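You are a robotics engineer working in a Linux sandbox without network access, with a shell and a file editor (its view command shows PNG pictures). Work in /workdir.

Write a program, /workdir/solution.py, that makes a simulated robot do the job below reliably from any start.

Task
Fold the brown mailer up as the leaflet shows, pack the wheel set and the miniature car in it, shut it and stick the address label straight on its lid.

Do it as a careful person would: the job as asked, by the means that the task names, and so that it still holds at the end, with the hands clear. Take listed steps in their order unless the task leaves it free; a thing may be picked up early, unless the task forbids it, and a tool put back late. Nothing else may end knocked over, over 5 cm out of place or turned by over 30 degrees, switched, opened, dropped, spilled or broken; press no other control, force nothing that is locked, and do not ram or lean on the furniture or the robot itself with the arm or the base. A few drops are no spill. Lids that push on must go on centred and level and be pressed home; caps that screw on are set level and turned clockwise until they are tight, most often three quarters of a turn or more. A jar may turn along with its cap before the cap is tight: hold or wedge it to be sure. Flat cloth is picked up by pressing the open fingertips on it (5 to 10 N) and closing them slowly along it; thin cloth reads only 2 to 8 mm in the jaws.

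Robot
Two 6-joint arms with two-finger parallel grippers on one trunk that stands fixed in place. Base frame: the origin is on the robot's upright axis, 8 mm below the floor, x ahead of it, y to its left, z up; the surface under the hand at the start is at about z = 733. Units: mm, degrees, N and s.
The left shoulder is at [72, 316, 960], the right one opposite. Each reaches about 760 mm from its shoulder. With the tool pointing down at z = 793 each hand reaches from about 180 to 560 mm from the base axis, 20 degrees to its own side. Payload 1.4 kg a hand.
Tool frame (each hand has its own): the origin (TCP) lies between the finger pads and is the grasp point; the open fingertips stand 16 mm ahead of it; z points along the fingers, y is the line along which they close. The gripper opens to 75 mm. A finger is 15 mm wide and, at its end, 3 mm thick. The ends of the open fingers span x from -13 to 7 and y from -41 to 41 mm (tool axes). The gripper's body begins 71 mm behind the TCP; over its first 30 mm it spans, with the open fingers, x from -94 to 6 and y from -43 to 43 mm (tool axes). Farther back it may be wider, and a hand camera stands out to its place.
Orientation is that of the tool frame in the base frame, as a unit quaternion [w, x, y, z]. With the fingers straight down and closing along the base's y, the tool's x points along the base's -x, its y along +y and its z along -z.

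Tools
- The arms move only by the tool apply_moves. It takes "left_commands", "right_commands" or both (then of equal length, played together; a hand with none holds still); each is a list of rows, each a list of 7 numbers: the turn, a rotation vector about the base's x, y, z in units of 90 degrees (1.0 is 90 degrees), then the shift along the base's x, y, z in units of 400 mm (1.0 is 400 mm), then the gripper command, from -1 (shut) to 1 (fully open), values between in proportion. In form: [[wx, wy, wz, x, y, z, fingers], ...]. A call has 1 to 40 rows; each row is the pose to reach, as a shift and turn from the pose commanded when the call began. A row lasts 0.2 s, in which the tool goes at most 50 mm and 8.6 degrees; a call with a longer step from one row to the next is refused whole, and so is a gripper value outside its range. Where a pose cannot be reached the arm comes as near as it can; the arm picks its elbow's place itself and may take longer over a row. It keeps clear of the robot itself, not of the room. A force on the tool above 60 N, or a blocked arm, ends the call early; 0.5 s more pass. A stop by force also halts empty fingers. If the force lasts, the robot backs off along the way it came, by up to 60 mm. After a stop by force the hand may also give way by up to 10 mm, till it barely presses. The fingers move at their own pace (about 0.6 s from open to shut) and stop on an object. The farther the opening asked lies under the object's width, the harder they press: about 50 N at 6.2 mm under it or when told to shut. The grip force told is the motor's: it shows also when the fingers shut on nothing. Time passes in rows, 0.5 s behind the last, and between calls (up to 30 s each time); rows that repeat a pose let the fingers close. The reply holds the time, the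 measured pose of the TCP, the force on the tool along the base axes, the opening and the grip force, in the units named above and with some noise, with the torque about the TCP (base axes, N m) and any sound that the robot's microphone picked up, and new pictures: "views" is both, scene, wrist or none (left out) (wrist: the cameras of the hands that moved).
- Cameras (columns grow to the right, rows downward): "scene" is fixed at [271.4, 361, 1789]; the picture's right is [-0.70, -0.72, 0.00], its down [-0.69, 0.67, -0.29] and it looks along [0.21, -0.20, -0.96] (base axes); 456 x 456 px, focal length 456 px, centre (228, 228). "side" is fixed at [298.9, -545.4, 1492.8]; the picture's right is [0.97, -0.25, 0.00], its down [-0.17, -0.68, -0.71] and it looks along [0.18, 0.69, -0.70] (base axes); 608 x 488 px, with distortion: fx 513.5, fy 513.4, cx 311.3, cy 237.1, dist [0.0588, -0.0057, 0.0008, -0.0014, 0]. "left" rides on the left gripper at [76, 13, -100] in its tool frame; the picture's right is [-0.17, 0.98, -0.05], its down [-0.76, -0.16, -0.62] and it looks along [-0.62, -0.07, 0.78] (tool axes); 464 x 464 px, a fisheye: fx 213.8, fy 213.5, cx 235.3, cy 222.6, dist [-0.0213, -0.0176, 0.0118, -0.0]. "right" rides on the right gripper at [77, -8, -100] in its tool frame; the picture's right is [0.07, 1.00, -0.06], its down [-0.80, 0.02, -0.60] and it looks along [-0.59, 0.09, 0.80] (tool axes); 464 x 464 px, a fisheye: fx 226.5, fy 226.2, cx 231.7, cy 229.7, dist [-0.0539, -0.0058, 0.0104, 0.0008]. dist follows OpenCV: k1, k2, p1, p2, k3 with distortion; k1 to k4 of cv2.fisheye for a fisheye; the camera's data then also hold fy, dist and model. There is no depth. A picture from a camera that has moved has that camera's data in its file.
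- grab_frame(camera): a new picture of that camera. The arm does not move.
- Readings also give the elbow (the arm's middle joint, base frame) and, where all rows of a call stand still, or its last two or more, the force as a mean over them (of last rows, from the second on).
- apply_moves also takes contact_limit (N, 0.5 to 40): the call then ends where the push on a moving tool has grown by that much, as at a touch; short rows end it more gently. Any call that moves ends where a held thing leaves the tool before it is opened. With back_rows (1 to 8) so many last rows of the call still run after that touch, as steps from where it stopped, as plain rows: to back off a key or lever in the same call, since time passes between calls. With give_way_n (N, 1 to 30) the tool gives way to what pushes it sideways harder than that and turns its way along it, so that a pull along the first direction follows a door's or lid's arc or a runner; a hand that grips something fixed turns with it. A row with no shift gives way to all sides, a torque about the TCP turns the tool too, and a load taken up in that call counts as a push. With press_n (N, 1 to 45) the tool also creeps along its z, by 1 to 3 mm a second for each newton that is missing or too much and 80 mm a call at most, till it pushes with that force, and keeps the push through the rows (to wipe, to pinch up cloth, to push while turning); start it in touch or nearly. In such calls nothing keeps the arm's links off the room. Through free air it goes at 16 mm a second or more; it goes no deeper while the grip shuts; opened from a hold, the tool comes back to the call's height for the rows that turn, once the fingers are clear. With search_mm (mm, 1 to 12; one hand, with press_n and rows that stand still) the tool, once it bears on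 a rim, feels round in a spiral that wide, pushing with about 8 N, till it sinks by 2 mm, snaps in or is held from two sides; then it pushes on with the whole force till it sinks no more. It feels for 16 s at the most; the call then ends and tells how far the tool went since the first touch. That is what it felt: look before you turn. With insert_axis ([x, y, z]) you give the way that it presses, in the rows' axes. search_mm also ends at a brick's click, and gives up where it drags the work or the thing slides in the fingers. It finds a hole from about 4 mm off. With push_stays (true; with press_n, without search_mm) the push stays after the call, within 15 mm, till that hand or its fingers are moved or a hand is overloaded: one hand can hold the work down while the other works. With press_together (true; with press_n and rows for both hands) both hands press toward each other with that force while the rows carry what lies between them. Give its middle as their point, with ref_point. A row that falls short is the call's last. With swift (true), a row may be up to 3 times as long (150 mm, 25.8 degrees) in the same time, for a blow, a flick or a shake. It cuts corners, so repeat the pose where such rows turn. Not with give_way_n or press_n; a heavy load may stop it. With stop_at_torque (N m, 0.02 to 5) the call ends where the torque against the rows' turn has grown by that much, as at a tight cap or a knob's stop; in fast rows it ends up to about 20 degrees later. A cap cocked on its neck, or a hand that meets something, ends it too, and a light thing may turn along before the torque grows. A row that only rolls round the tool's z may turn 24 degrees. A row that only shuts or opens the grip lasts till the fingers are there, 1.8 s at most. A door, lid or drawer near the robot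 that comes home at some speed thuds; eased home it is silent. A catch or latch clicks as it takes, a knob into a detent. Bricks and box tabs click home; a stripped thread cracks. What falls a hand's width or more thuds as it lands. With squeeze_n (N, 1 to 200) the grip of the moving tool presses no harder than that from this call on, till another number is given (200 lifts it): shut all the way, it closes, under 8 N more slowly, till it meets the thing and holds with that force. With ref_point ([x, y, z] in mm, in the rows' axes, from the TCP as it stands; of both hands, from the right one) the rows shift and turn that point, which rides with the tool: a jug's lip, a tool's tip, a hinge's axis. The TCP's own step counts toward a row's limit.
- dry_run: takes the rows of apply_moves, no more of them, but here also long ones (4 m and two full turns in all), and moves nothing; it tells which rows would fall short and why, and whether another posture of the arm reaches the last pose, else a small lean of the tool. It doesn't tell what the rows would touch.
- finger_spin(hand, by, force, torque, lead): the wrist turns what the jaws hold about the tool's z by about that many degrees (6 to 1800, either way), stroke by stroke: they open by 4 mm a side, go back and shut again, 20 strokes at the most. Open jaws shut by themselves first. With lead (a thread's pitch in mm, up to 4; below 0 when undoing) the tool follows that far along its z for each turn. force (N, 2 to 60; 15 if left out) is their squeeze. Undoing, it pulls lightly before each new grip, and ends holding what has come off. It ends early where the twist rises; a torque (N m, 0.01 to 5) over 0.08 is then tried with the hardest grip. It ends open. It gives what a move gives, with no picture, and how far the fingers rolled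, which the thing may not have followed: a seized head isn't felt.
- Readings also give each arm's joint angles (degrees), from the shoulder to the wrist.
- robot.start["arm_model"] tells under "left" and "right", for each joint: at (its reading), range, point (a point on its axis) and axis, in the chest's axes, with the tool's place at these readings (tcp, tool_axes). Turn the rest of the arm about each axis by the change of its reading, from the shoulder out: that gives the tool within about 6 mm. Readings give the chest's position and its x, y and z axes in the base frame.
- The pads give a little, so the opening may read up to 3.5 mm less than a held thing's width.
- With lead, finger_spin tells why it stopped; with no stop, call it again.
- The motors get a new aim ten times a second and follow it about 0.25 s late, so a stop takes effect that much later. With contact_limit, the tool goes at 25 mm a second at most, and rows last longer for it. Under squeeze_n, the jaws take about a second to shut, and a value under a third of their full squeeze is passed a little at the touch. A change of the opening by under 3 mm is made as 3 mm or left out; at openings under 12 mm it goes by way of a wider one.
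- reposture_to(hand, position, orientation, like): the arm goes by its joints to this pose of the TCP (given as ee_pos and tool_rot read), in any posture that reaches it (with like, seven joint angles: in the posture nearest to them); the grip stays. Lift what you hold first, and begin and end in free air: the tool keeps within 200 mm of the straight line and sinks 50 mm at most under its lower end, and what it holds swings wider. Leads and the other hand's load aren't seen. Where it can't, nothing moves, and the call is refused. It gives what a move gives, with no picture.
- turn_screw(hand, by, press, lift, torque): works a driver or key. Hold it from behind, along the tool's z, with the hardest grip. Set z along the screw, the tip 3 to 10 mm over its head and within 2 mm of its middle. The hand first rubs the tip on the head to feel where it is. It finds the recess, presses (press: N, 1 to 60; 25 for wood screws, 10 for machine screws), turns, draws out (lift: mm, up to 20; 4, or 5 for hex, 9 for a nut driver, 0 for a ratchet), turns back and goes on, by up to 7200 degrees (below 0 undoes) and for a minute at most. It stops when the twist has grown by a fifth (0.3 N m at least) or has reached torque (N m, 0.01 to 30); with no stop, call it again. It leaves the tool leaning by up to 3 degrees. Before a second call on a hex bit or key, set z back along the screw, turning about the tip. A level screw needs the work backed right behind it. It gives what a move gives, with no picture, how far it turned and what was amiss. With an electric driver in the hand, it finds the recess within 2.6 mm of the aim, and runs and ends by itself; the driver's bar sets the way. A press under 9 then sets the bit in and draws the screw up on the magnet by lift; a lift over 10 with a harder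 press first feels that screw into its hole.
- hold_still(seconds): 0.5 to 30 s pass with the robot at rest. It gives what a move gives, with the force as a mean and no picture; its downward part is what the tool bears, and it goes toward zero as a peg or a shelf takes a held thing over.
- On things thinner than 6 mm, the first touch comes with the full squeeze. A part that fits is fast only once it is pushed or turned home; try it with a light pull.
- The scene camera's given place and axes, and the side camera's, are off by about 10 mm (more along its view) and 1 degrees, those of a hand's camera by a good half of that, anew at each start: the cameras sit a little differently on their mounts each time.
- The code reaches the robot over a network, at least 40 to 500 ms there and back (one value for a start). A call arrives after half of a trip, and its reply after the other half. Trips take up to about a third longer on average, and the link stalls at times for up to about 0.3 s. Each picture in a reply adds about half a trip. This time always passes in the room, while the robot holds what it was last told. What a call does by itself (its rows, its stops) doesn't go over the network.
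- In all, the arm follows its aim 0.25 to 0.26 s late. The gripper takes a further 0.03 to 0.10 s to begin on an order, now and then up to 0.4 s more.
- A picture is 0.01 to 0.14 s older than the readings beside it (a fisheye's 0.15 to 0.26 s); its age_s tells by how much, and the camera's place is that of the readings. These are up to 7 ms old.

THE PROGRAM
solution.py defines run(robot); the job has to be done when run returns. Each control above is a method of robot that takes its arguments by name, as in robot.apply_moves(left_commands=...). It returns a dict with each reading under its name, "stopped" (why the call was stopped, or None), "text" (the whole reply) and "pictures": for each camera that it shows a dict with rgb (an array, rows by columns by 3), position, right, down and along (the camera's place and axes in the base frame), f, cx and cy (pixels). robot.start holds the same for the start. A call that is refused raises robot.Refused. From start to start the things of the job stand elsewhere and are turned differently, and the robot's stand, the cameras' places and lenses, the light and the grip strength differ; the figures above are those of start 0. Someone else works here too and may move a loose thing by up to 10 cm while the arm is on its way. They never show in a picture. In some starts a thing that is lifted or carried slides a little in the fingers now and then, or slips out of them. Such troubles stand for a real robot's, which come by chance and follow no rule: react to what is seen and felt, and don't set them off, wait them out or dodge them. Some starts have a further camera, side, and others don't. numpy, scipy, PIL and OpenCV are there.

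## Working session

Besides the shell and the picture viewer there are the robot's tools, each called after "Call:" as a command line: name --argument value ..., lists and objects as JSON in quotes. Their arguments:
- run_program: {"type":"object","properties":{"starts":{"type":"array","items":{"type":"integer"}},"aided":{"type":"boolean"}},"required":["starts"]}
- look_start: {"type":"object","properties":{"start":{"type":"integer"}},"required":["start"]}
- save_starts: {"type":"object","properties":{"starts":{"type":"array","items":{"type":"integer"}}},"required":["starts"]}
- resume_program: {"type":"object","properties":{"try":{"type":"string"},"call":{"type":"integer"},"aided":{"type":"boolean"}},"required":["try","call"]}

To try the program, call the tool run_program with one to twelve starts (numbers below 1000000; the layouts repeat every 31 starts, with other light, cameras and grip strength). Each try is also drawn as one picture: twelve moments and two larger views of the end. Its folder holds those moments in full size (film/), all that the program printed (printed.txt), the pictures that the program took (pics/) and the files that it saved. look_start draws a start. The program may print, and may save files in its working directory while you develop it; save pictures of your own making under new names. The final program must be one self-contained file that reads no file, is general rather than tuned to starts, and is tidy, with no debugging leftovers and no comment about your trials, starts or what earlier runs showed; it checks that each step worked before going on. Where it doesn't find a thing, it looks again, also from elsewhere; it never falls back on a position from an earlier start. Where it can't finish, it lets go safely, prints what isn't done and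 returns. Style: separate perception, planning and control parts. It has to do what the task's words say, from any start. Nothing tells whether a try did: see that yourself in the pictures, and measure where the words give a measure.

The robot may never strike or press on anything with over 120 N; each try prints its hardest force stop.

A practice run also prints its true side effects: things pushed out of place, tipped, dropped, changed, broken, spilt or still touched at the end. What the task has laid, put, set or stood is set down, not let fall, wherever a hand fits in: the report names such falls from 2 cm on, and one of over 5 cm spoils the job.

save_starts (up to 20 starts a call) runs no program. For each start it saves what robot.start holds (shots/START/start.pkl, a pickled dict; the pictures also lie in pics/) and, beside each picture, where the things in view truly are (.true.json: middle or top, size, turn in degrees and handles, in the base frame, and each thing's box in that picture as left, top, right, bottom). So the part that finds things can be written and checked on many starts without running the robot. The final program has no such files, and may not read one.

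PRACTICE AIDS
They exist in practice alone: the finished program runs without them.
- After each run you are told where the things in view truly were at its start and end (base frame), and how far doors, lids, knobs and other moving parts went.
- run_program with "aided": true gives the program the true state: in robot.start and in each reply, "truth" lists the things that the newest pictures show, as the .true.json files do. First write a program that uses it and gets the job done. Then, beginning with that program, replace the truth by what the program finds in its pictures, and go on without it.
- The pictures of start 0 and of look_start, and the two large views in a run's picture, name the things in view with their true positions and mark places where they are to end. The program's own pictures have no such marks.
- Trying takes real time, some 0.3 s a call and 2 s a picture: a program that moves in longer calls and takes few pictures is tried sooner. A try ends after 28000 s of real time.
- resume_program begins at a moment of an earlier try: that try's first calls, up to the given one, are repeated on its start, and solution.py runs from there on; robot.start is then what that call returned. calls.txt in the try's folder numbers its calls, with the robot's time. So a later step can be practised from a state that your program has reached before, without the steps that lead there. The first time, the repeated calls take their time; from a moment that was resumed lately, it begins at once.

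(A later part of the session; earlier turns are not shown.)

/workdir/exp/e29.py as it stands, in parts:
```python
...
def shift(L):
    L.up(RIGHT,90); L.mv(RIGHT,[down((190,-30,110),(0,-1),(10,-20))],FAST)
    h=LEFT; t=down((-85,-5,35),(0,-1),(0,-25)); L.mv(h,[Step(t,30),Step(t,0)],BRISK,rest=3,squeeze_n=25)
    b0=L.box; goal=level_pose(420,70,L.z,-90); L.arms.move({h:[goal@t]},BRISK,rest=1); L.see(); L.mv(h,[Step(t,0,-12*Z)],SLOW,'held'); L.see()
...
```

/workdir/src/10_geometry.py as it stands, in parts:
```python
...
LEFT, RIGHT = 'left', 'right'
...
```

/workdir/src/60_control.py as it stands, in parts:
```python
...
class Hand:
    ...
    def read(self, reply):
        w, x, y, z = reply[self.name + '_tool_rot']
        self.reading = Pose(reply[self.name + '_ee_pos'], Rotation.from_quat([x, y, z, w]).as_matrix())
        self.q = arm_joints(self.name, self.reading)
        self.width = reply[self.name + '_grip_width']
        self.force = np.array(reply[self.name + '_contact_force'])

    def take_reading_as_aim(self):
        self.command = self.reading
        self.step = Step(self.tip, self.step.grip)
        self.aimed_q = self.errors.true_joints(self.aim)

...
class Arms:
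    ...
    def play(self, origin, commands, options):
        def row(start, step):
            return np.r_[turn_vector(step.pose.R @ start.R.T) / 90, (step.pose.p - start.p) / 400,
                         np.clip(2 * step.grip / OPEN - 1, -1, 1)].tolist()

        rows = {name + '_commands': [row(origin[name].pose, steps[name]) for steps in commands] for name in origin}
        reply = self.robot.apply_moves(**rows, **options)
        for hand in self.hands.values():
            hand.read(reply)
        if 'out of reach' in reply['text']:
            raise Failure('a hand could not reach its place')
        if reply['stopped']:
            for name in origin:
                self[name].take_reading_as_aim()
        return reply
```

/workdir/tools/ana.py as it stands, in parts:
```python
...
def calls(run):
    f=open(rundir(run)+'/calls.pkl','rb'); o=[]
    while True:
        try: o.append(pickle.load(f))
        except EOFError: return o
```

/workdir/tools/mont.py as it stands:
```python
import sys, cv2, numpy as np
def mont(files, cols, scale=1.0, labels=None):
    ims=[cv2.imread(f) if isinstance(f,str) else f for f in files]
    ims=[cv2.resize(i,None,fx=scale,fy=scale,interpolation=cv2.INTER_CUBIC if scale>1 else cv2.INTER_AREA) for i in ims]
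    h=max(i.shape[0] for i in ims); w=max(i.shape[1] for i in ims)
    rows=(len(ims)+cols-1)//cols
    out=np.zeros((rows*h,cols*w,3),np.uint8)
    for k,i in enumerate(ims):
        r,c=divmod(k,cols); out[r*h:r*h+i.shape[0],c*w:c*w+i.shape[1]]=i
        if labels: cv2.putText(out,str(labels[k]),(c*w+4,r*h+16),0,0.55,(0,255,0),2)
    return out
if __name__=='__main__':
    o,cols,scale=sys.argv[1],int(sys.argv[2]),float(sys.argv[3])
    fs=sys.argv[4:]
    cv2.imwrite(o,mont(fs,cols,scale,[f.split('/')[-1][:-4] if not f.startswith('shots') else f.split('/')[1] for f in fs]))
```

```bash
cd /workdir && cat src/dev.py && cat mk.sh o.sh
```

```text
# ---- practice harness -------------------------------------------------------------------------------
import pickle, os, sys, time, io, contextlib, traceback
np.set_printoptions(precision=1, suppress=True, linewidth=220)
SHORT={'back wall':'B','front wall':'F','lid':'lid','tuck flap':'flap'}
for _n,_s in (('left','l'),('right','r')):
    SHORT.update({_n+' back ear':_s+'be',_n+' front ear':_s+'fe',_n+' outer wall':_s+'O',_n+' wall top':_s+'T',_n+' inner wall':_s+'I',_n+' lid wing':_s+'W'})
def truth_of(reply):
    T={t['name']:t for t in reply.get('truth',[])}
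    ang={SHORT[n[13:]]:t['now'] for n,t in T.items() if 'now' in t and n[13:] in SHORT}
    return T,ang
def truth_line(reply):
    T,ang=truth_of(reply); m=T.get('brown mailer')
    return ('box %s %.0f t%d '%([int(x) for x in m['centre']],m['yaw'],m.get('tilt',0)) if m else '')+' '.join('%s=%.0f'%(k,ang[k]) for k in SHORT.values() if abs(ang.get(k,0))>=1)
class Tap:
    def __init__(s,robot):
        s._r=robot; s.start=robot.start; s.Refused=robot.Refused; s.n=0; s.last=s.moved=robot.start; s.nmoved=0; s.f=open('calls.pkl','wb'); pickle.dump(('start',{},robot.start),s.f)
    def __getattr__(s,name):
        def call(**kw):
            r=getattr(s._r,name)(**kw); s.n+=1; s.last=r
            if 'left_ee_pos' in r: s.moved=r; s.nmoved=s.n
            pickle.dump((name,kw,r),s.f); s.f.flush()
            if r.get('stopped'): print('#%d STOPPED'%s.n,r['stopped'])
            extra=[l for l in r['text'].split('\n') if not l.startswith(('t:','left_','right_','chest','left joints allow','right joints allow','taken'))]
            if extra: print('#%d'%s.n,extra)
            return r
        return call
def harness(body):
    def run(robot):
        with open('out.txt','w',buffering=1) as f, contextlib.redirect_stdout(f):
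            try: body(Tap(robot))
            except Exception: traceback.print_exc(file=f)
    return run
def offline(arms,run):
    cal=pickle.load(open('/workdir/cal_off.pkl','rb'))
    for h in HANDS:
        x=cal[(run,h)]; arms[h].errors=ArmErrors(h,np.r_[x[:6]+x[18:24]*[0,1,1,0,0,0],x[12:18],-x[24:30],x[30:33],x[42:44],x[6:12]]); arms[h].take_reading_as_aim()
def tool(p,x_dir,lean=(0,0,0)):
    x=unit(x_dir); return Pose(p,turn(lean)@np.array([x,np.cross(-Z,x),-Z]).T)
def true_box(reply):
    T,_=truth_of(reply); m=T['brown mailer']; a=[0];b=[m['centre'][0]+1j*m['centre'][1]]
    for k,v in {'back wall':53.5j,'front wall':-53.5j,'left outer wall':-88.3,'right outer wall':88.3}.items():
        t=T.get('brown mailer '+k)
        if t: a.append(v); b.append(t['pivot'][0]+1j*t['pivot'][1])
    a=np.array(a);b=np.array(b); yaw=m['yaw']
    if len(a)>2: yaw+=np.clip(wrap(np.degrees(np.angle(((b-b.mean())*np.conj(a-a.mean())).sum()))-yaw),-.5,.5)*.7
    c=(b-a*np.exp(1j*np.radians(yaw))).mean()
    return level_pose(c.real,c.imag,(m['centre'][2]+sum(m['foot_top_z']))/3,yaw)

import glob
def _key(r): return '%.2f_%.1f_%.1f'%(r['t'],r['left_ee_pos'][0],r['right_ee_pos'][1])
class _P(pickle.Pickler):
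    def persistent_id(s,o): return 'robot' if isinstance(o,Tap) else ('cls:'+o.__name__ if isinstance(o,type) and globals().get(o.__name__) is o and o.__module__==Pose.__module__ else None)
class _U(pickle.Unpickler):
    def persistent_load(s,i): return s.robot if i=='robot' else globals()[i[4:]]
def checkpoint(robot,name,state):
    with open('ck_%s.pkl'%_key(robot.moved),'wb') as f: _P(f).dump((name,robot.nmoved,state))
    print('== checkpoint',name,'call',robot.nmoved,'t=%.0f'%robot.moved['t'])
def restore(robot):
    if robot.start['t']==0: return None,None
    k=np.array(_key(robot.start).split('_'),float); fs=sorted(glob.glob('/workdir/runs/*/ck_*.pkl'))[::-1]
    d=[np.abs((np.array(os.path.basename(f)[3:-4].split('_'),float)-k)).sum() for f in fs]; f=fs[int(np.argmin(d))]
    u=_U(open(f,'rb')); u.robot=robot; name,robot.n,state=u.load(); print('resumed',name,f.split('/')[3],'%.2f'%min(d)); robot.nmoved=robot.n
    return name,state
def aimed(p,along,x_dir):
    z=unit(along); x=unit(np.asarray(x_dir,float)-z*(z@np.asarray(x_dir,float))); return Pose(p,np.array([x,np.cross(z,x),z]).T)
class Lab:
    def __init__(s,robot):
        s.robot=robot; s.arms=Arms(robot); s.box=true_box(robot.last); s.z=s.box.p[2]; offline(s.arms,'004_start18' if s.z>725 else '004_start8')
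    def see(s):
        b=true_box(s.robot.moved); s.box=level_pose(b.p[0],b.p[1],s.z,b.yaw); s.ang=truth_of(s.robot.moved)[1]
    def mv(s,h,P,speed=SLOW,tag=None,**k):
        paths=P if h is None else {h:P}; out={}
        for g,P in paths.items():
            P=[p if isinstance(p,Step) else Step(p) for p in P]; out[g]=[Step(s.box@p.pose,p.grip,s.box.R@p.push,p.behind) for p in P]
            lean=max(s.arms[g].errors.within_reach(p.pose).gap(p.pose)[1] for p in out[g])
            if lean>3: print('LEAN',g,tag,'%.0f'%lean)
        r=s.arms.move(out,speed,**k)
        if tag: s.show(tag,*paths)
        return r
    def at(s,h): return s.box.inverse()@s.arms[h].aim
    def up(s,h,w,grip=None):
        a=s.at(h); s.mv(h,[a,Step(Pose((a.p[0],a.p[1],w),a.R),grip)],BRISK)
    def show(s,tag,*hs):
        b=s.box; print('#%d'%s.robot.n,tag,*['%s %s e%s F%s w%.0f'%(h[0],(b.inverse()@s.arms[h].tip.p).round().astype(int),(b.R.T@(s.arms[h].tip.p-s.arms[h].aim.p)).round().astype(int),(-b.R.T@s.arms[h].force).round().astype(int),s.arms[h].width) for h in hs],truth_line(s.robot.moved))
def stages(*S):
    @harness
    def run(robot):
        name,lab=restore(robot); lab=lab or Lab(robot); names=[f.__name__ for f in S]
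        for f in S[names.index(name)+1 if name in names else 0:]:
            lab.see(); f(lab); checkpoint(robot,f.__name__,lab)
    return run
#!/bin/bash
cd /workdir; cat src/[0-9]*.py src/dev.py "$@" > solution.py; python3 -m py_compile solution.py
#!/bin/bash
cd /workdir; n=$(ls -d runs/* | tail -1 | cut -c1-8); for d in ${n}*; do echo "== $d"; cat $d/out.txt; done
```

```bash
cd /workdir && for f in exp/lib.py exp/lib2.py exp/e10.py exp/e12.py exp/e16.py exp/e26.py exp/e28.py exp/e29.py; do echo "#### $f"; cat $f; done
```

```text
#### exp/lib.py
def hold(L,h,p,x_dir,lean=(0,0,0),F=25,grip=70,high=40):
    t=tool((p[0],p[1],0),x_dir,lean); t.p[2]=1.5+7*abs(t.R[2,0])+(grip/2+2.4)*abs(t.R[2,1])
    L.mv(h,[Step(t.shifted(high*Z),grip)],FAST); L.mv(h,[t.shifted(8*Z)],BRISK); L.mv(h,[t,Step(t,grip,-F*Z)],SLOW,'hold',rest=1); L.see()
def spring(klen,a,r): return klen*0.0175*min(a,.42*a+7)/r
def lifter(o,e,x_dir,lean,side=(0,0,0)):
    o=vec(*o); e=vec(*e); R=turn(np.cross(Z,e)*lean)@tool(o,x_dir,side).R
    return lambda r,w,fr=0,fw=0: Step(Pose(o+e*r+w*Z,R),0,e*fr+fw*Z)
def edge_lift(L,h,T,R,klen,top=55,N=4.5,back=True):
    L.mv(h,[T(R+10,70)],FAST); L.mv(h,[T(R+6,8)],BRISK); L.mv(h,[T(R+6,-1),T(R+6,-1,0,-4)],SLOW,rest=2)
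    L.mv(h,[T(R+2.5,-1,-N,-2)],CREEP,'edge',rest=2)
    F=lambda a: spring(klen,a,R)
    L.mv(h,[T(R*cos(a)+2.5,R*sin(a)-1,-N*cos(a)-F(a)*sin(a),F(a)*cos(a)-N*sin(a)*.6) for a in np.linspace(0,top,7)[1:]],SLOW,'lift')
    if back: L.mv(h,[T(R*cos(25)+6,R*sin(25)),T(R+10,R*.3),T(R+4,2)],SLOW,'released')

def span_lift(L,h,o,e,x_dir,top=45,F=30,sq=11,side=(0,0,0),R=63,grab=5):
    o=vec(*o); e=vec(*e); a=(75-R)/2
    def T(roll,grip,F=0,w=0):
        Rr=turn(np.cross(e,Z)*(roll-2.3)); Rm=Rr@tool(Z,x_dir,side).R
        return Step(Pose(o-a*e+(1.5+w+7*abs(Rm[2,0]))*Z+Rr@e*(grip or R+grab)/2,Rm),grip,(0,0,-F))
    L.mv(h,[T(0,75,w=40)],FAST); L.mv(h,[T(0,75),T(0,75,12)],SLOW,rest=1)
    L.mv(h,[T(0,R+grab,12)],SLOW,'shut',rest=2); L.arms[h].step.grip=0
    L.mv(h,[T(r,0,F) for r in np.linspace(3,top,6)],SLOW,'rolled',squeeze_n=sq)
    L.mv(h,[T(r,0,F) for r in np.linspace(top,top*.35,4)[1:]],SLOW); t=L.at(h); L.arms[h].step.grip=L.arms[h].width
    L.mv(h,[Step(t,R+grab+1,-10*Z),Step(t.shifted(e*3),75,-5*Z)],SLOW,rest=2,squeeze_n=200); L.mv(h,[t.shifted(e*3+5*Z),t.shifted(e*10+15*Z),t.shifted(e*10+45*Z)],BRISK,'off')

def wall(o,e,klen=170,x_dir=(-1,0,0),side=(0,0,0)):
    def S(a,r,lean,f=1,s=1): F=spring(klen,a,r)*s*f; return lifter(o,e,x_dir,lean,side)(r*cos(a)+s*4*sin(a),r*sin(a)-s*3*cos(a),-F*sin(a),F*cos(a))
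    return S
def down(p,camera,lean=(0,0)): return tool(p,(camera[0],camera[1],0),np.cross(Z,(lean[0],lean[1],0)))
#### exp/lib2.py
def ear(L,h,e):
    g=-SIDE[h]; P=vec(85*g,55*e,16)
    def S(a,r=38,f=1,w=0):
        n=vec(g*sin(a),e*cos(a),0); lean=(g*np.interp(a,[0,60,150],[30,25,10]),np.interp(a,[0,90,150],[5,-20,-30])) if e>0 else (g*15,np.interp(a,[0,90,150],[-30,-10,5]))
        return Step(down(P+r*vec(g*cos(a),-e*sin(a),0)+n*(1.5+7*abs(n[0])+2.4*abs(n[1]))+w*Z,(-g,-.27),lean),0,-n*f*spring(57,max(a,0),r))
    L.mv(h,[S(0,100,w=60),S(-50,70,w=60)],FAST); L.mv(h,[S(-50,50)],BRISK)
    L.mv(h,[S(a) for a in range(-45,91,15)],SLOW,'ear 90')
    L.mv(h,[S(a) for a in range(105,166,15)],SLOW,'ear 165',rest=25)
    L.mv(h,[S(a,f=0) for a in range(150,89,-15)],SLOW,'back'); L.mv(h,[S(90,f=0,w=60)],BRISK,'off')
def draw_pose(h,th,F=0,dw=0,grip=None,ph=35.5):
    g=-SIDE[h]; v=53.5+64.5*cos(th+ph); return Step(down((g*64,0,64.5*sin(th+ph)+5+dw),(-g,0),(g*44,0)),min(75,2*v-2) if grip is None else grip,(0,0,-F))
def roll_tools(h):
    g=-SIDE[h]; tilt=turn(np.cross(Z,(0,-20,0)))
    def S(s,w,lean,grip=0,f=(0,0)):
        Rl=turn(np.cross(Z,(g*lean,0,0))); return Step(Pose(vec(g*(88.3+s),-8,w)+Rl@vec(g,0,0)*grip/2,Rl@tilt@down(Z,(0,-1)).R),grip,(g*f[0],0,f[1]))
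    def AB(a,b,f=(0,0)): d=vec(*b)-a; return S(*a,-bearing(d),min(75,np.hypot(*d)),f)
    def Q(lean,gap,F=0): t=S(2-gap*cos(lean),20+gap*sin(lean),lean,gap,(0,-F)); t.grip=0; return t
    return S,AB,Q
def to_v(L,h):
    S,AB,Q=roll_tools(h)
    L.mv(h,[S(145,45,30)],FAST); L.mv(h,[S(140,4,30),S(124,4,30)],SLOW,'under'); L.mv(h,[S(114,12,38),S(106,24,50)],SLOW,'up1')
    L.mv(h,[S(*x,f=(-x[1]/150,x[0]/150)) for x in ((98,42,62),(80,68,70),(50,90,68),(12,103,60))],SLOW,'up')
    P=[]
    for p in range(15,106,15):
        r=np.interp(p,[0,90,180],[40,36,42]); c=vec(np.interp(p,[0,90,135],[4,2,-2]),np.interp(p,[0,90,135],[68,66,68]))
        P.append(AB(c+r*vec(-sin(p),cos(p)),(np.interp(p,[15,45,135],[25,8,4]),np.interp(p,[15,90,135],[50,30,15])),(-2*cos(p),-2*sin(p))))
    P.append(AB((-34,48),(3,20),(1,-2)))
    L.mv(h,P,SLOW,'V',rest=1)

def top_lift(L,h,top=42,F=30,sq=9):
    g=-SIDE[h]; e=vec(g,0,0); side=np.cross(Z,(0,-22,0))
    def T(roll,grip,f=(0,0),du=0,w=0):
        Rr=turn(np.cross(e,Z)*(roll-2.3)); Rm=Rr@tool(Z,(0,-1,0),side).R
        return Step(Pose(vec(0,0,1.5+w+7*abs(Rm[2,0]))+(145+du)*e+Rr@e*37.5,Rm),grip,(g*f[0],0,f[1]))
    L.mv(h,[T(-4,75,du=7,w=40)],FAST); L.mv(h,[T(-4,75,du=7,w=5),T(-4,75,(0,-2),du=7,w=5)],SLOW,'down',rest=1)
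    L.mv(h,[T(-4,75,(-3,-1.5),w=5)],CREEP,'edge',rest=1)
    L.mv(h,[T(0,75,(-3,-3)),T(2,75,(-3,-F))],SLOW,'press',rest=1); L.arms[h].step.grip=0
    L.mv(h,[T(r,0,(0,-F)) for r in np.linspace(3,top,6)],SLOW,'rolled',squeeze_n=sq)
    L.mv(h,[T(r,0,(0,-F)) for r in np.linspace(top,top*.35,4)[1:]],SLOW); t=L.at(h); L.arms[h].step.grip=L.arms[h].width
    L.mv(h,[Step(t,75,-10*Z),Step(t.shifted(e*3),75,-5*Z)],SLOW,rest=2,squeeze_n=200); L.mv(h,[t.shifted(e*3+5*Z),t.shifted(e*10+15*Z),t.shifted(e*10+45*Z)],BRISK,'off')
def finish(L,h):
    S,AB,Q=roll_tools(h)
    L.mv(h,[AB((-28,38),(3,18),(2,-2))],SLOW,'V2')
    L.arms[h].step.grip=0
    for lean in (30,15,0): L.mv(h,[Q(l,9.7+48*max(0,sin(l))) for l in (lean+7,lean)],SLOW,'lean %d'%lean,rest=1,squeeze_n=15)
    L.mv(h,[Q(0,9.7,5)],SLOW,'shut',rest=8,squeeze_n=200)
    L.mv(h,[S(-23.3,20,0,40)],SLOW,'open',rest=5)
#### exp/e10.py
def cage(L):
    b0=L.box; goal=level_pose(400,0,L.z,0); pts={LEFT:(vec(-118,125,0),vec(-102,121,0)),RIGHT:(vec(149,-68,0),vec(141,-60,0))}
    def S(h,b,p,w,F=0,sq=0):
        p=b@(p+w*Z); d=unit(b.R@(pts[OTHER[h]][1]-pts[h][1]))
        return Step(tool(p,(arm_foot(h)-p)*(1,1,0)),0,d*sq-F*Z)
    A=L.arms
    A.move({h:[S(h,b0,pts[h][0],40)] for h in HANDS},FAST)
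    A.move({h:[S(h,b0,pts[h][0],0),S(h,b0,pts[h][0],-1.5,3)] for h in HANDS},SLOW,rest=2); L.show('down',*HANDS)
    A.move({h:[S(h,b0,pts[h][1],-1.5,1.5,1.5)] for h in HANDS},CREEP,rest=1); L.show('in',*HANDS)
    for k in range(2):
        A.move({h:[S(h,b0.toward(goal,f),pts[h][1],-1.5,1.5,1.5) for f in np.linspace(k/2,k/2+.5,7)[1:]] for h in HANDS},SLOW); L.see(); L.show('turn',*HANDS)
    A.move({h:[S(h,goal,pts[h][0],0),S(h,goal,pts[h][0],60)] for h in HANDS},SLOW); L.show('up')
def sweep_path(T,R,klen,lean,a0,a1,d=16):
    F=lambda a,r: spring(klen,a,r); r=R-d
    P=[T(R*cos(a)+4-d*sin(lean),R*sin(a)-d*cos(lean),-F(a,R)*sin(a)-1,F(a,R)*cos(a)) for a in np.arange(a0,90-lean,10)]
    return P+[T(r*cos(a)+4*sin(a),r*sin(a)-3*cos(a),-F(a,r)*sin(a),F(a,r)*cos(a)) for a in np.arange(a1,max(a0,90-lean),-10)[::-1]]
def flap(L):
    L.mv(RIGHT,[tool((0,-100,70),(-1,0,0))],FAST)
    span_lift(L,LEFT,(0,220.3,0),Y,(-1,0,0),45,R=55.7)
def back(L):
    T=lifter((0,53.5,0),Y,(-1,0,0),45); S=wall((0,53.5,0),Y)
    L.mv(LEFT,[T(240,45)],FAST)
    hold(L,RIGHT,(0,-30),(-1,0,0),(45,0,0),grip=0,F=22)
    L.mv(LEFT,[T(235,4),T(213,4)],SLOW,'under')
    for a,r,lean in ((10,205,60),(22,190,68),(35,165,68),(48,135,68),(60,105,62),(75,75,52),(90,52,45),(110,50,40),(125,50,30),(142,50,25)):
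        L.mv(LEFT,[S(a,r,lean)],SLOW,'a=%d'%a)
    L.robot.grab_frame(camera='side')
    a=L.at(RIGHT); L.mv(RIGHT,[a,a.shifted((0,-20,15)),a.shifted((0,-170,40))],BRISK,'hold off')
    L.mv(LEFT,[S(155,50,20),S(170,50,15),S(180,50,15,2)],SLOW,'pressed',rest=2)
    L.robot.grab_frame(camera='side')
    L.mv(LEFT,[S(a,50,l,0) for a,l in ((170,15),(150,20),(130,25),(110,30),(90,40),(70,55))],SLOW,'released',rest=3)
    L.robot.grab_frame(camera='side')
def front(L):
    h=RIGHT; R=63.1
    L.mv(LEFT,[tool((-20,170,90),(-1,0,0)),tool((-120,150,245),(-1,0,0),(0,-20,0))],FAST)
    span_lift(L,h,(-30,-53.5,0),-Y,(-1,0,0),42,side=(0,-15,0))
    T=lifter((55,-53.5,0),-Y,(-1,0,0),45); L.mv(h,[T(R+15,40)],FAST)
    L.mv(LEFT,[tool((-120,0,245),(-1,0,0),(0,-30,0))],FAST)
    hold(L,LEFT,(-70,20),(-1,0,0),(10,-30,0),grip=0,F=28,high=50)
    L.mv(h,[T(R+10,4),T(R-5,4)],SLOW,'under')
    S=wall((55,-53.5,0),-Y); S2=wall((55,-53.5,0),-Y,x_dir=(-1,-.5,0))
    L.mv(h,[S(20,54,55),S(35,50,60),S(50,47,55),S(70,45,45),S2(90,45,35)],SLOW,'90')
    L.mv(h,[S2(a,45,25) for a in (110,125,140)],SLOW,'140')
    L.mv(h,[S2(155,45,25),S2(170,45,25),S2(180,45,25,2)],SLOW,'pressed',rest=2)
    L.robot.grab_frame(camera='side')
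    L.mv(h,[S2(a,47,l,0) for a,l in ((170,25),(150,25),(130,25),(110,30),(90,40),(70,45))],SLOW,'released',rest=3)
    L.mv(h,[tool((0,-220,130),(-1,-.5,0))],FAST); L.up(LEFT,85)
def turn_a(L):
    h=LEFT; t=tool((-30,-53.5,30),(-1,0,0),(0,-8,0))
    L.mv(h,[Step(t.shifted(55*Z),35)],BRISK); L.mv(h,[t,Step(t,0)],BRISK,'pinch',rest=3)
    b0=L.box; goal=level_pose(380,0,L.z,-90)
    L.arms.move({h:[b0.toward(goal,f)@t for f in np.linspace(0,1,9)[1:]]},BRISK,rest=1); L.box=goal; L.show('turned',h)
    L.mv(h,[Step(t,35)],rest=2); L.mv(h,[t.shifted(60*Z)],BRISK,'off'); L.robot.grab_frame(camera='side')
run=stages(cage,flap,back,front,turn_a)
#### exp/e12.py
def cage(L): pass
def lifts(L):
    L.mv(RIGHT,[tool((0,-100,70),(-1,0,0))],FAST)
    span_lift(L,LEFT,(0,220.3,0),Y,(-1,0,0),45,R=55.7)
    span_lift(L,RIGHT,(-30,-53.5,0),-Y,(-1,0,0),45,side=(0,-15,0))
def front(L):
    h=RIGHT; R=63.1
    T=lifter((20,-53.5,0),-Y,(-1,0,0),45); L.mv(h,[T(R+15,40)],FAST)
    hold(L,LEFT,(0,40),(-1,0,0),(-35,0,0),grip=0,F=22,high=50)
    L.mv(h,[T(R+10,4),T(R-5,4)],SLOW,'under')
    S=wall((20,-53.5,0),-Y)
    L.mv(h,[S(20,54,55),S(35,50,60),S(50,47,55),S(70,45,45),S(90,45,40)],SLOW,'90')
    L.mv(h,[S(a,45,40) for a in (110,125,140)],SLOW,'140')
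    L.mv(h,[S(155,45,40)],SLOW,'155',rest=2)
    s=S(162,45,45); s.push=vec(0,0,-10); L.mv(h,[s],SLOW,'pressed',rest=2)
def back(L):
    T=lifter((0,53.5,0),Y,(-1,0,0),45); S=wall((0,53.5,0),Y)
    L.up(LEFT,45); L.mv(LEFT,[T(240,45)],FAST)
    L.mv(LEFT,[T(235,4),T(213,4)],SLOW,'under')
    L.mv(LEFT,[S(*x) for x in ((10,205,60),(22,190,68),(35,165,68),(48,135,68),(60,105,62),(75,75,52),(90,52,45))],SLOW,'90')
    L.mv(LEFT,[S(110,50,40),S(125,50,30),S(135,50,25)],SLOW,'135',rest=1)
    L.robot.grab_frame(camera='side')
    L.mv(LEFT,[S(150,50,20)],SLOW,'150',rest=1)
    L.mv(LEFT,[S(160,50,20)],SLOW,'160',rest=1)
    L.robot.grab_frame(camera='side')
    L.mv(LEFT,[S(a,50,l,0) for a,l in ((150,20),(130,25),(110,30),(90,40),(70,55),(50,60))],SLOW,'released',rest=3)
    S=wall((20,-53.5,0),-Y)
    L.mv(RIGHT,[S(a,47,l,0) for a,l in ((150,45),(130,45),(110,45),(90,45),(70,45))],SLOW,'released',rest=3)
    L.robot.grab_frame(camera='side')
run=stages(cage,lifts,front,back)
#### exp/e16.py

def lifts(L): pass
def back(L):
    u=-30; C=(-1,0)
    def G(a,grip,lean,r=42): return Step(down(vec(u,220.3+r*cos(a),r*sin(a))+vec(0,-cos(lean),sin(lean))*max(grip-3,0)/2,C,(0,lean)),grip)
    g=G(5,22,45,70); L.mv(LEFT,[Step(g.pose.shifted(40*Z),22)],FAST)
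    hold(L,RIGHT,(10,-20),(-1,0,0),(52,0,0),grip=0,F=35)
    L.mv(LEFT,[g,G(7,22,45),G(25,22,48),G(38,22,52)],SLOW,'under')
    L.mv(LEFT,[G(38,0,52)],SLOW,'pinch',rest=2)
    def P(b,lean,T=6,f=1):
        d=vec(0,cos(b),sin(b)); return Step(down(vec(u,53.5,0)+166*d+42*vec(0,sin(lean),cos(lean)),C,(0,lean)),0,T*d+f*spring(170,b,120)*np.cross(X,d))
    L.mv(LEFT,[P(b,np.interp(b,[0,40,130],[52,50,10])) for b in range(0,91,10)],BRISK,'90')
    L.mv(LEFT,[P(b,np.interp(b,[0,40,130],[52,50,10])) for b in range(100,141,10)],BRISK,'140',rest=25)
    L.robot.grab_frame(camera='side')
    L.mv(LEFT,[P(b,10,0,0) for b in range(130,79,-10)],BRISK,'back'); a=L.at(LEFT)
    L.mv(LEFT,[Step(a,50),a,a,a.shifted(60*Z)],BRISK,'released')
def front(L):
    h=RIGHT; R=63.1; L.up(h,50)
    T=lifter((45,-53.5,0),-Y,(-1,0,0),45); L.mv(h,[T(R+15,40)],FAST)
    L.mv(LEFT,[down((-50,0,265),(-1,0),(-10,0))],FAST)
    hold(L,LEFT,(-50,14),(-1,0,0),(0,-10,0),grip=0,F=25,high=50)
    L.mv(h,[T(R+10,4),T(R-5,4)],SLOW)
    S=wall((45,-53.5,0),-Y)
    L.mv(h,[S(20,54,55),S(35,50,60),S(50,47,55),S(70,45,45),S(90,45,40)],SLOW,'90')
    L.mv(h,[S(a,45,40) for a in (110,125,145)],SLOW,'145',rest=25)
    L.mv(h,[S(a,47,l,0) for a,l in ((130,45),(110,45),(90,45),(60,50))],SLOW,'released',rest=3)
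    L.mv(h,[down((0,-220,130),(-1,-.5))],FAST); L.up(LEFT,85)
def turn_a(L):
    L.mv(RIGHT,[down((-50,-330,160),(-1,0))],FAST)
    h=LEFT; t=down((-30,-58,30),(-1,0),(-8,-8))
    L.mv(h,[Step(t.shifted(55*Z),45)],FAST); L.mv(h,[t,Step(t,0)],BRISK,'pinch',rest=3)
    b0=L.box; goal=level_pose(420,0,L.z,-90)
    L.arms.move({h:[b0.toward(goal,f)@t for f in np.linspace(0,1,9)[1:]]},BRISK,rest=1); L.box=goal; L.show('turned',h)
    L.mv(h,[Step(t,35)],rest=2); L.mv(h,[t.shifted(60*Z)],BRISK,'off'); L.robot.grab_frame(camera='side')
def ear(L,h,e):
    g=-SIDE[h]; P=vec(85*g,55*e,18)
    def S(a,r=38,f=1,w=0):
        n=vec(g*sin(a),e*cos(a),0); lean=(g*np.interp(a,[0,60,150],[30,25,10]),np.interp(a,[0,90,150],[5,-20,-30])) if e>0 else (g*15,np.interp(a,[0,90,150],[-30,-10,5]))
        return Step(down(P+r*vec(g*cos(a),-e*sin(a),0)+n*(1.5+7*abs(n[0])+2.4*abs(n[1]))+w*Z,(-g,-.27),lean),0,-n*f*spring(57,max(a,0),r))
    L.mv(h,[S(0,100,w=60),S(-50,70,w=60)],FAST); L.mv(h,[S(-50,50)],BRISK)
    L.mv(h,[S(a) for a in range(-45,91,15)],SLOW,'ear 90')
    L.mv(h,[S(a) for a in range(105,151,15)],SLOW,'ear 150',rest=25)
    L.mv(h,[S(a,f=0) for a in range(135,59,-15)]+[S(60,80,0)],SLOW,'off')
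def ears_l(L):
    L.mv(LEFT,[down((-150,-70,100),(0,-1),(-15,-15))],FAST)
    L.mv(RIGHT,[down((190,-30,100),(0,-1),(30,-10))],FAST)
    hold(L,RIGHT,(70,-10),(0,-1,0),np.cross(Z,(35,-20,0)),grip=0,F=22,high=40)
    ear(L,LEFT,-1); ear(L,LEFT,1); L.robot.grab_frame(camera='side')
run=stages(lifts,back,front,turn_a,ears_l)
#### exp/e26.py
def back(L): pass
def back2(L):
    S=wall((-20,53.5,0),Y); L.up(RIGHT,12)
    L.mv(LEFT,[Step(down((-20,210,170),(-1,0),(0,30)),0),S(45,75,55,0)],FAST)
    hold(L,RIGHT,(-10,-46),(-1,0,0),(54,0,0),grip=0,F=25,high=10)
    L.mv(LEFT,[S(60,47,55,0),S(75,45,52,0),S(90,45,42,.4),S(110,45,35,.8),S(130,45,30)],SLOW,'130')
    L.mv(LEFT,[S(140,45,25),Step(S(151,47,20).pose,0,(0,-7,-16))],SLOW,'151',rest=25)
    L.robot.grab_frame(camera='side')
    L.mv(LEFT,[S(a,47,l,0) for a,l in ((145,25),(130,30),(110,35),(90,45),(60,55))],SLOW,'released',rest=3)
    L.mv(LEFT,[down((-30,210,170),(-1,0),(0,30)),down((-30,120,270),(-1,0),(0,10))],FAST)
def front(L):
    h=RIGHT; R=63.1; L.up(h,50)
    T=lifter((45,-53.5,0),-Y,(-1,0,0),45); L.mv(h,[T(R+15,40)],FAST)
    L.mv(LEFT,[down((-50,-15,265),(-1,0),(-10,0)),down((-50,-15,100),(-1,0),(-10,0))],FAST)
    hold(L,LEFT,(-50,18),(-1,0,0),(0,-10,0),grip=0,F=25,high=50)
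    L.mv(h,[T(R+10,4),T(R-5,4)],SLOW)
    S=wall((45,-53.5,0),-Y)
    L.mv(h,[S(20,54,55),S(35,50,60),S(50,47,55),S(70,45,45),S(90,45,40)],SLOW,'90')
    L.mv(h,[S(a,45,40) for a in (110,125,140)]+[Step(S(151,47,35).pose,0,(0,7,-16))],SLOW,'151',rest=25)
    L.mv(h,[S(a,47,l,0) for a,l in ((145,45),(130,45),(110,45),(90,45),(60,50))],SLOW,'released',rest=3)
    L.mv(h,[down((0,-220,130),(-1,-.5))],FAST); L.up(LEFT,85)

def turn_a(L):
    L.mv(RIGHT,[down((-50,-330,160),(-1,0))],FAST)
    h=LEFT; t=down((-30,-58,30),(-1,0),(-8,-8))
    L.mv(h,[Step(t.shifted(55*Z),45)],FAST); L.mv(h,[t,Step(t,0)],BRISK,'pinch',rest=3)
    b0=L.box; goal=level_pose(420,0,L.z,-90)
    L.arms.move({h:[b0.toward(goal,f)@t for f in np.linspace(0,1,9)[1:]]},BRISK,rest=1); L.box=goal; L.show('turned',h)
    L.mv(h,[Step(t,35)],rest=2); L.mv(h,[t.shifted(60*Z)],BRISK,'off'); L.robot.grab_frame(camera='side')

def ears_l(L):
    L.mv(LEFT,[down((-150,-70,100),(0,-1),(-15,-15)),down((-190,-10,90),(0,-1),(0,-22))],FAST); side_lift(L,LEFT); L.mv(LEFT,[down((-190,-30,90),(0,-1),(-15,-15))],FAST)
    L.mv(RIGHT,[down((190,-30,100),(0,-1),(10,-22))],FAST)
    hold(L,RIGHT,(150,-15),(0,-1,0),np.cross(Z,(0,-22,0)),grip=40,F=28,high=40)
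    ear(L,LEFT,1); ear(L,LEFT,-1)
def draw(L):
    h=LEFT; D=lambda *a,**k: draw_pose(h,*a,**k)
    L.mv(h,[Step(down((-130,-20,110),(1,0),(-35,0)),60),D(79,dw=25)],FAST); L.mv(h,[D(79),D(79,8)],SLOW,'on',rest=2)
    for th in (88,96): L.mv(h,[D(th-4,8),D(th,8)],CREEP,'th %d'%th,rest=3)
    L.mv(h,[D(96),D(96,dw=30)],SLOW,'off',rest=3)
def first_v(L):
    L.up(RIGHT,90); L.mv(LEFT,[down((-200,-20,100),(0,-1),(-30,-20))],FAST)
    hold(L,RIGHT,(45,-15),(0,-1,0),np.cross(Z,(20,-24,0)),grip=0,F=20,high=80)
    to_v(L,LEFT)
run=stages(back,back2,front,turn_a,ears_l,draw,first_v,finish_l)
#### exp/e28.py
def palm(L): pass
def palm2(L):
    h=LEFT; g=-1
    P=lambda w,grip,F=0: Step(down((g*(90.5-max(grip,10)/2),32,w),(0,-1),(0,-50)),grip,(0,0,-F),80)
    L.mv(h,[P(26,15),P(26,0)],SLOW,'shut',rest=6)
    L.mv(h,[P(24,0)],SLOW,'sq 8',rest=4,squeeze_n=6)
    for F in (6,12,18,24,30,36,42):
        r=L.mv(h,[P(21,0,F)],SLOW,'F%d'%F,rest=3); print('   lean',turn_vector(L.arms[h].tip.R@L.arms[h].aim.R.T))
        if 'click' in r['text']: break
    L.mv(h,[P(20,0),P(20,30)],SLOW,'open',rest=4,squeeze_n=200)
run=stages(palm,palm2)
#### exp/e29.py
def palm2(L): pass
def shift(L):
    L.up(RIGHT,90); L.mv(RIGHT,[down((190,-30,110),(0,-1),(10,-20))],FAST)
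    h=LEFT; t=down((-85,-5,35),(0,-1),(0,-25)); L.mv(h,[Step(t,30),Step(t,0)],BRISK,rest=3,squeeze_n=25)
    b0=L.box; goal=level_pose(420,70,L.z,-90); L.arms.move({h:[goal@t]},BRISK,rest=1); L.see(); L.mv(h,[Step(t,0,-12*Z)],SLOW,'held'); L.see()
def lift_r(L): top_lift(L,RIGHT)
def ears_r(L): ear(L,RIGHT,1); ear(L,RIGHT,-1)
def v_r(L): L.mv(RIGHT,[down((200,-20,100),(0,-1),(30,-20))],FAST); to_v(L,RIGHT)
def finish_r(L): finish(L,RIGHT)
run=stages(palm2,shift,lift_r,ears_r,v_r,finish_r)
```

View /workdir/runs/049_start8/film.png

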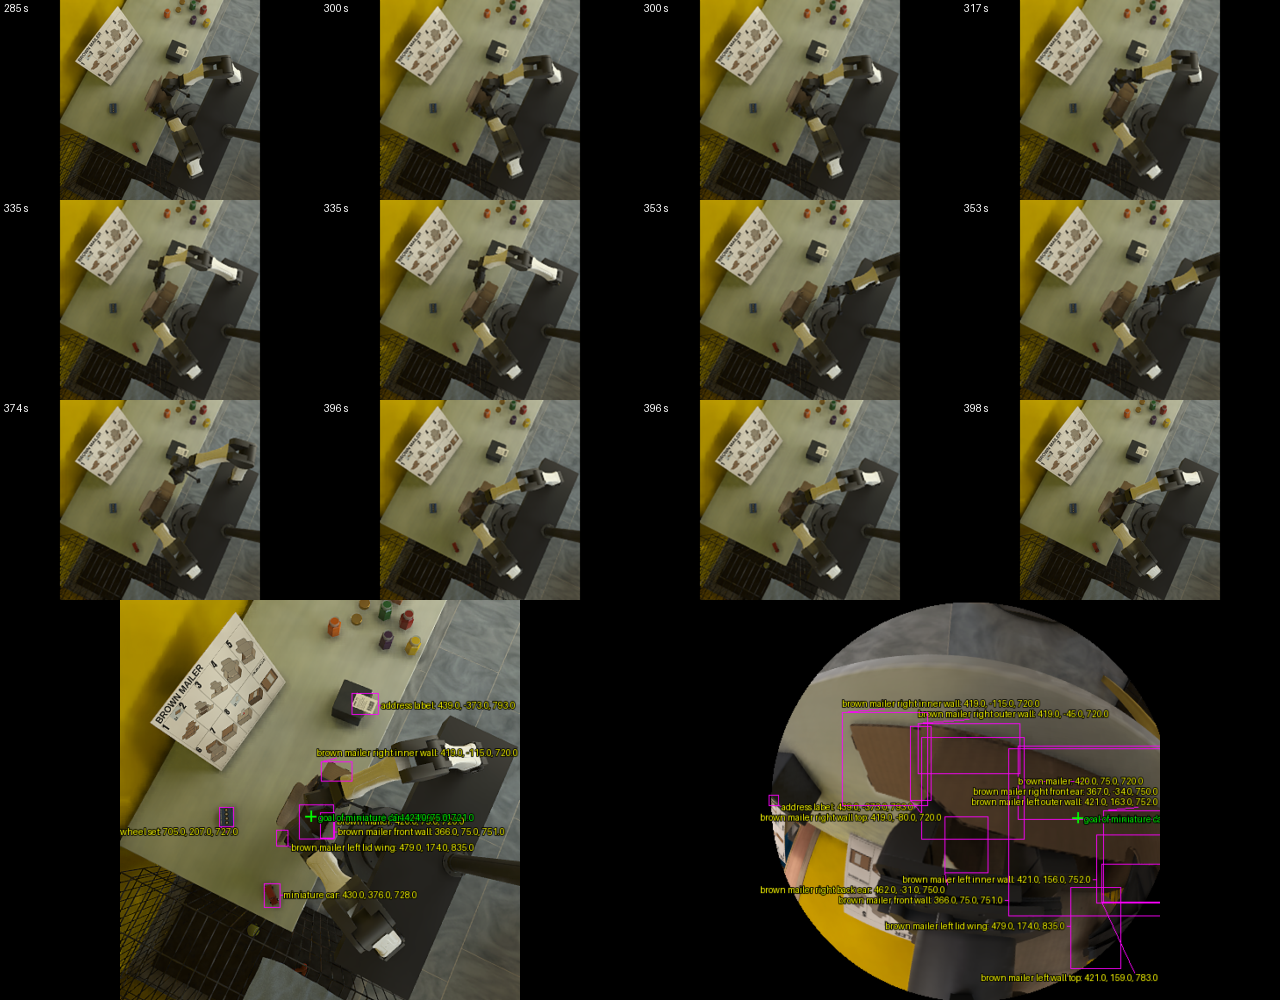

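```bash
cd /workdir && cat tools/ana.py; cut -c1-260 runs/049_start8/out.txt | grep -v "stops so far" | head -30; cat > /tmp/a.py <<'E'
exec(open('/workdir/tools/ana.py').read())
C=calls('049')
for i,(n,kw,r) in enumerate(C[:10]):
    print(i,n,{k:(len(v) if isinstance(v,list) else v) for k,v in kw.items()}, r['right_ee_pos'], r['right_joint angles'], r['stopped'])
    if 'right_commands' in kw: print('   last',np.array(kw['right_commands'][-1])*[90,90,90,400,400,400,1])
    print('   ',[l for l in r['text'].split('\n') if not l.startswith(('t:','left_','right_','chest'))])
E
python3 /tmp/a.py | cut -c1-400
```

```text
import glob,sys
for _f in sorted(glob.glob('/workdir/src/[0-9]*.py'))+['/workdir/src/dev.py']: exec(compile(open(_f).read(),_f,'exec'))
sys.path.insert(0,'/workdir/tools')
from mont import mont
def rundir(run): return sorted(glob.glob(f'/workdir/runs/{run}*'))[-1]
def calls(run):
    f=open(rundir(run)+'/calls.pkl','rb'); o=[]
    while True:
        try: o.append(pickle.load(f))
        except EOFError: return o
resumed palm2 046_start8 0.30
#127 held l [-85 -12  20] e[  0  -7 -15] F[  0  -3 -15] w9 box [415, 65, 720] -92 t0 B=88 F=88 lfe=90 lO=90 lT=88 lI=92 rbe=-21
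== checkpoint shift call 127 t=314
#129 down r [112 103 101] e[-77 103  96] F[-2  0 -5] w75 box [415, 65, 719] -92 t0 B=90 F=88 lid=5 lfe=90 lO=90 lT=88 lI=92 rbe=-21
#130 edge r [107 111 102] e[-75 111  97] F[-8  1 -4] w74 box [415, 65, 721] -92 t1 B=90 F=88 lfe=90 lO=90 lT=89 lI=91 rbe=-21
#131 press r [117  96  94] e[-65  96  91] F[ -4  -9 -12] w75 box [415, 65, 719] -92 t0 B=89 F=88 lid=7 lfe=90 lO=90 lT=89 lI=92 rbe=-21 rW=4
#132 STOPPED stopped in row 6 (right hand): the force on the tool passed its limit at 60 N (the readings are from after the stop); the commanded pose is now the measured one
#132 rolled r [119 107  95] e[0 0 0] F[ 1 -2 -1] w60 box [413, 65, 720] -93 t0 B=88 F=88 lid=4 lfe=90 lO=90 lT=89 lI=92 lW=-1 rbe=-21 rW=2
#133 STOPPED stopped in row 12 (right hand): the arm was blocked; the commanded pose is now the measured one
#135 off r [172  60  84] e[ 14 -12 -11] F[ 0 -3  2] w75 box [411, 66, 720] -94 t1 B=88 F=88 lfe=90 lO=90 lT=89 lI=92 lW=-1 rbe=-22 rW=47
== checkpoint lift_r call 135 t=329
#138 ear 90 r [89  2 11] e[ -5 -15  -5] F[ 1 -3  1] w0 box [411, 66, 720] -94 t0 F=88 lfe=90 lO=90 lT=88 lI=92 rbe=30 rfe=-32 rW=26
#139 ear 165 r [50 35 15] e[ 0 -5 -1] F[ 0  2 -1] w0 box [413, 67, 720] -93 t0 B=88 F=88 lfe=90 lO=90 lT=88 lI=92 rbe=30 rfe=-32 rW=21
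#140 back r [93  1  7] e[  0 -16  -9] F[ 1 -1  1] w0 box [413, 67, 720] -93 t0 F=88 lfe=90 lO=90 lT=88 lI=92 lW=-1 rbe=30 rfe=-33
#141 off r [95  1 67] e[  1 -16  -9] F[ 1 -1  2] w0 box [413, 67, 720] -93 t0 F=88 lfe=90 lO=90 lT=88 lI=92 lW=-1 rbe=30 rfe=-33 rW=21
LEAN right None 9
LEAN right None 8
LEAN right ear 90 8
#144 ear 90 r [125 -67   1] e[ 31 -50 -15] F[-12   6 -12] w0 box [413, 67, 720] -93 t0 B=88 F=88 lfe=90 lO=90 lT=88 lI=92 lW=-1 rfe=-1
#145 ear 165 r [ 71 -76   4] e[ 22 -37 -12] F[-5  1 -2] w0 box [419, 78, 720] -91 t0 B=88 F=88 lfe=90 lO=90 lT=89 lI=92 lW=-1 rbe=30 rfe=14
#146 back r [ 93 -36   7] e[  0 -19  -9] F[ 1 -1  1] w0 box [427, 70, 721] -90 t1 F=90 lfe=90 lO=90 lT=88 lI=93 rbe=30 rfe=15
#147 off r [ 95 -36  64] e[  2 -19 -12] F[0 1 2] w0 box [422, 69, 720] -91 t1 F=90 lfe=90 lO=90 lT=88 lI=93 rbe=30 rfe=11 rW=18
== checkpoint ears_r call 147 t=371
#150 under r [229 -25   1] e[ 17 -17  -3] F[ -8   5 -12] w0 box [421, 68, 720] -91 t1 B=88 F=90 lfe=90 lO=90 lT=88 lI=93 rfe=11
#151 up1 r [215 -18   5] e[ 20 -10 -19] F[-6 -1 -1] w0 box [420, 75, 720] -91 t0 B=88 F=90 lfe=90 lO=90 lT=88 lI=92 rfe=11
#152 up r [100 -25  96] e[ -1 -17  -7] F[0 0 2] w0 box [420, 74, 720] -91 t0 B=88 F=90 lfe=90 lO=90 lT=88 lI=92 rbe=30 rfe=11 rW=18
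#153 V r [ 78 -29  19] e[  6 -21 -15] F[ 0  0 -2] w46 box [420, 75, 720] -90 t0 F=90 lfe=90 lO=90 lT=88 lI=92 rbe=30 rfe=1
== checkpoint v_r call 153 t=387
#154 V2 r [ 85 -28  15] e[ 10 -20 -13] F[-2  3 -4] w37 box [420, 75, 720] -90 t0 F=90 lfe=90 lO=90 lT=88 lI=92 rbe=30 rfe=2
#155 lean 30 r [ 77 -24  19] e[  1 -16 -10] F[ 0 -1  0] w14 box [420, 75, 720] -90 t0 B=88 F=90 lfe=90 lO=90 lT=88 lI=92 rbe=30 rfe=3
0 start {} [391.6, -53.9, 740.2] [30.4, 37.2, 0.0, 122.1, -10.0, 82.7, 32.2] None
    ["left joints allow a turn about the tool's z of: [150.0, -80.0]", 'stops so far: 2, the hardest at 63 N']
1 apply_moves {'right_commands': 9} [477.1, 10.1, 888.9] [30.6, 27.3, 0.0, 108.7, -8.4, 79.8, 35.5] None
   last [ 14.9 -16.5  -0.3  86.6  66.1 153.3  -1. ]
    ["right joints allow a turn about the tool's z of: [20.0, -80.0]", 'stops so far: 2, the hardest at 63 N']
2 apply_moves {'right_commands': 4} [462.0, -134.5, 909.5] [15.0, 13.1, 0.0, 116.0, 9.1, 75.6, 20.3] None
   last [ -10.5    4.1   -2.5  -16.1 -147.7   16.6   -1. ]
    ["right joints allow a turn about the tool's z of: [100.0, -140.0]", 'stops so far: 2, the hardest at 63 N']
3 apply_moves {'left_commands': 8, 'squeeze_n': 25} [461.0, -134.6, 908.9] [14.9, 13.0, 0.0, 116.0, 9.4, 75.5, 20.3] None
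    ["left joints allow a turn about the tool's z of: [150.0, -80.0]", 'stops so far: 2, the hardest at 63 N']
4 apply_moves {'left_commands': 5} [461.0, -134.5, 908.9] [14.9, 13.0, 0.0, 116.0, 9.4, 75.5, 20.3] None
    ["left joints allow a turn about the tool's z of: [140.0, -100.0]", 'stops so far: 2, the hardest at 63 N']
5 apply_moves {'left_commands': 3} [461.0, -134.6, 908.9] [14.9, 13.0, 0.0, 116.0, 9.4, 75.5, 20.3] None
    ["left joints allow a turn about the tool's z of: [140.0, -100.0]", 'stops so far: 2, the hardest at 63 N']
6 apply_moves {'right_commands': 3} [492.0, -59.2, 848.7] [26.8, 28.4, 0.0, 110.9, -4.3, 90.5, 30.2] None
   last [ -3.3  -2.6  -5.   25.6  79.  -70.    1. ]
    ["right joints allow a turn about the tool's z of: [90.0, -150.0]", 'stops so far: 2, the hardest at 63 N']
7 apply_moves {'right_commands': 6} [500.6, -53.3, 830.9] [26.8, 31.8, 0.0, 113.0, -13.2, 90.6, 31.2] None
   last [ -1.2   2.2   0.  -12.5  -6.4 -44.    1. ]
    ["right joints allow a turn about the tool's z of: [90.0, -150.0]", 'stops so far: 2, the hardest at 63 N']
8 apply_moves {'right_commands': 3} [509.8, -46.7, 833.6] [26.8, 33.2, 0.0, 111.1, -14.0, 90.2, 32.6] None
   last [ 4.1 -1.8  1.1 10.4 28.1 10.   1. ]
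    ["right joints allow a turn about the tool's z of: [80.0, -150.0]", 'stops so far: 2, the hardest at 63 N']
9 apply_moves {'right_commands': 8} [490.1, -57.5, 818.4] [27.9, 32.5, 0.0, 111.9, -7.8, 94.4, 36.3] None
   last [-14.8  19.4   1.3 -97.1 -48.3 -64.4   1. ]
    ["right joints allow a turn about the tool's z of: [80.0, -150.0]", 'stops so far: 2, the hardest at 63 N']
```

```bash
cd /workdir && python3 - <<'E'
s=open('src/60_control.py').read()
s=s.replace("""            for name in origin:
                self[name].take_reading_as_aim()""","""            for hand in self.hands.values():
                hand.take_reading_as_aim()""")
s=s.replace("""        self.command = self.reading
""","""        self.command, self.torque = self.reading, np.zeros(6)
""")
open('src/60_control.py','w').write(s)
s=open('src/dev.py').read()
s=s.replace("'right joints allow','taken'","'right joints allow','taken','stops so far'")
open('src/dev.py','w').write(s)
s=open('exp/e29.py').read()
s=s.replace("def shift(L):\n","def shift(L):\n    L.arms[RIGHT].take_reading_as_aim()\n")
open('exp/e29.py','w').write(s)
E
./mk.sh exp/lib.py exp/lib2.py exp/e29.py
```

```text
(no output)
```

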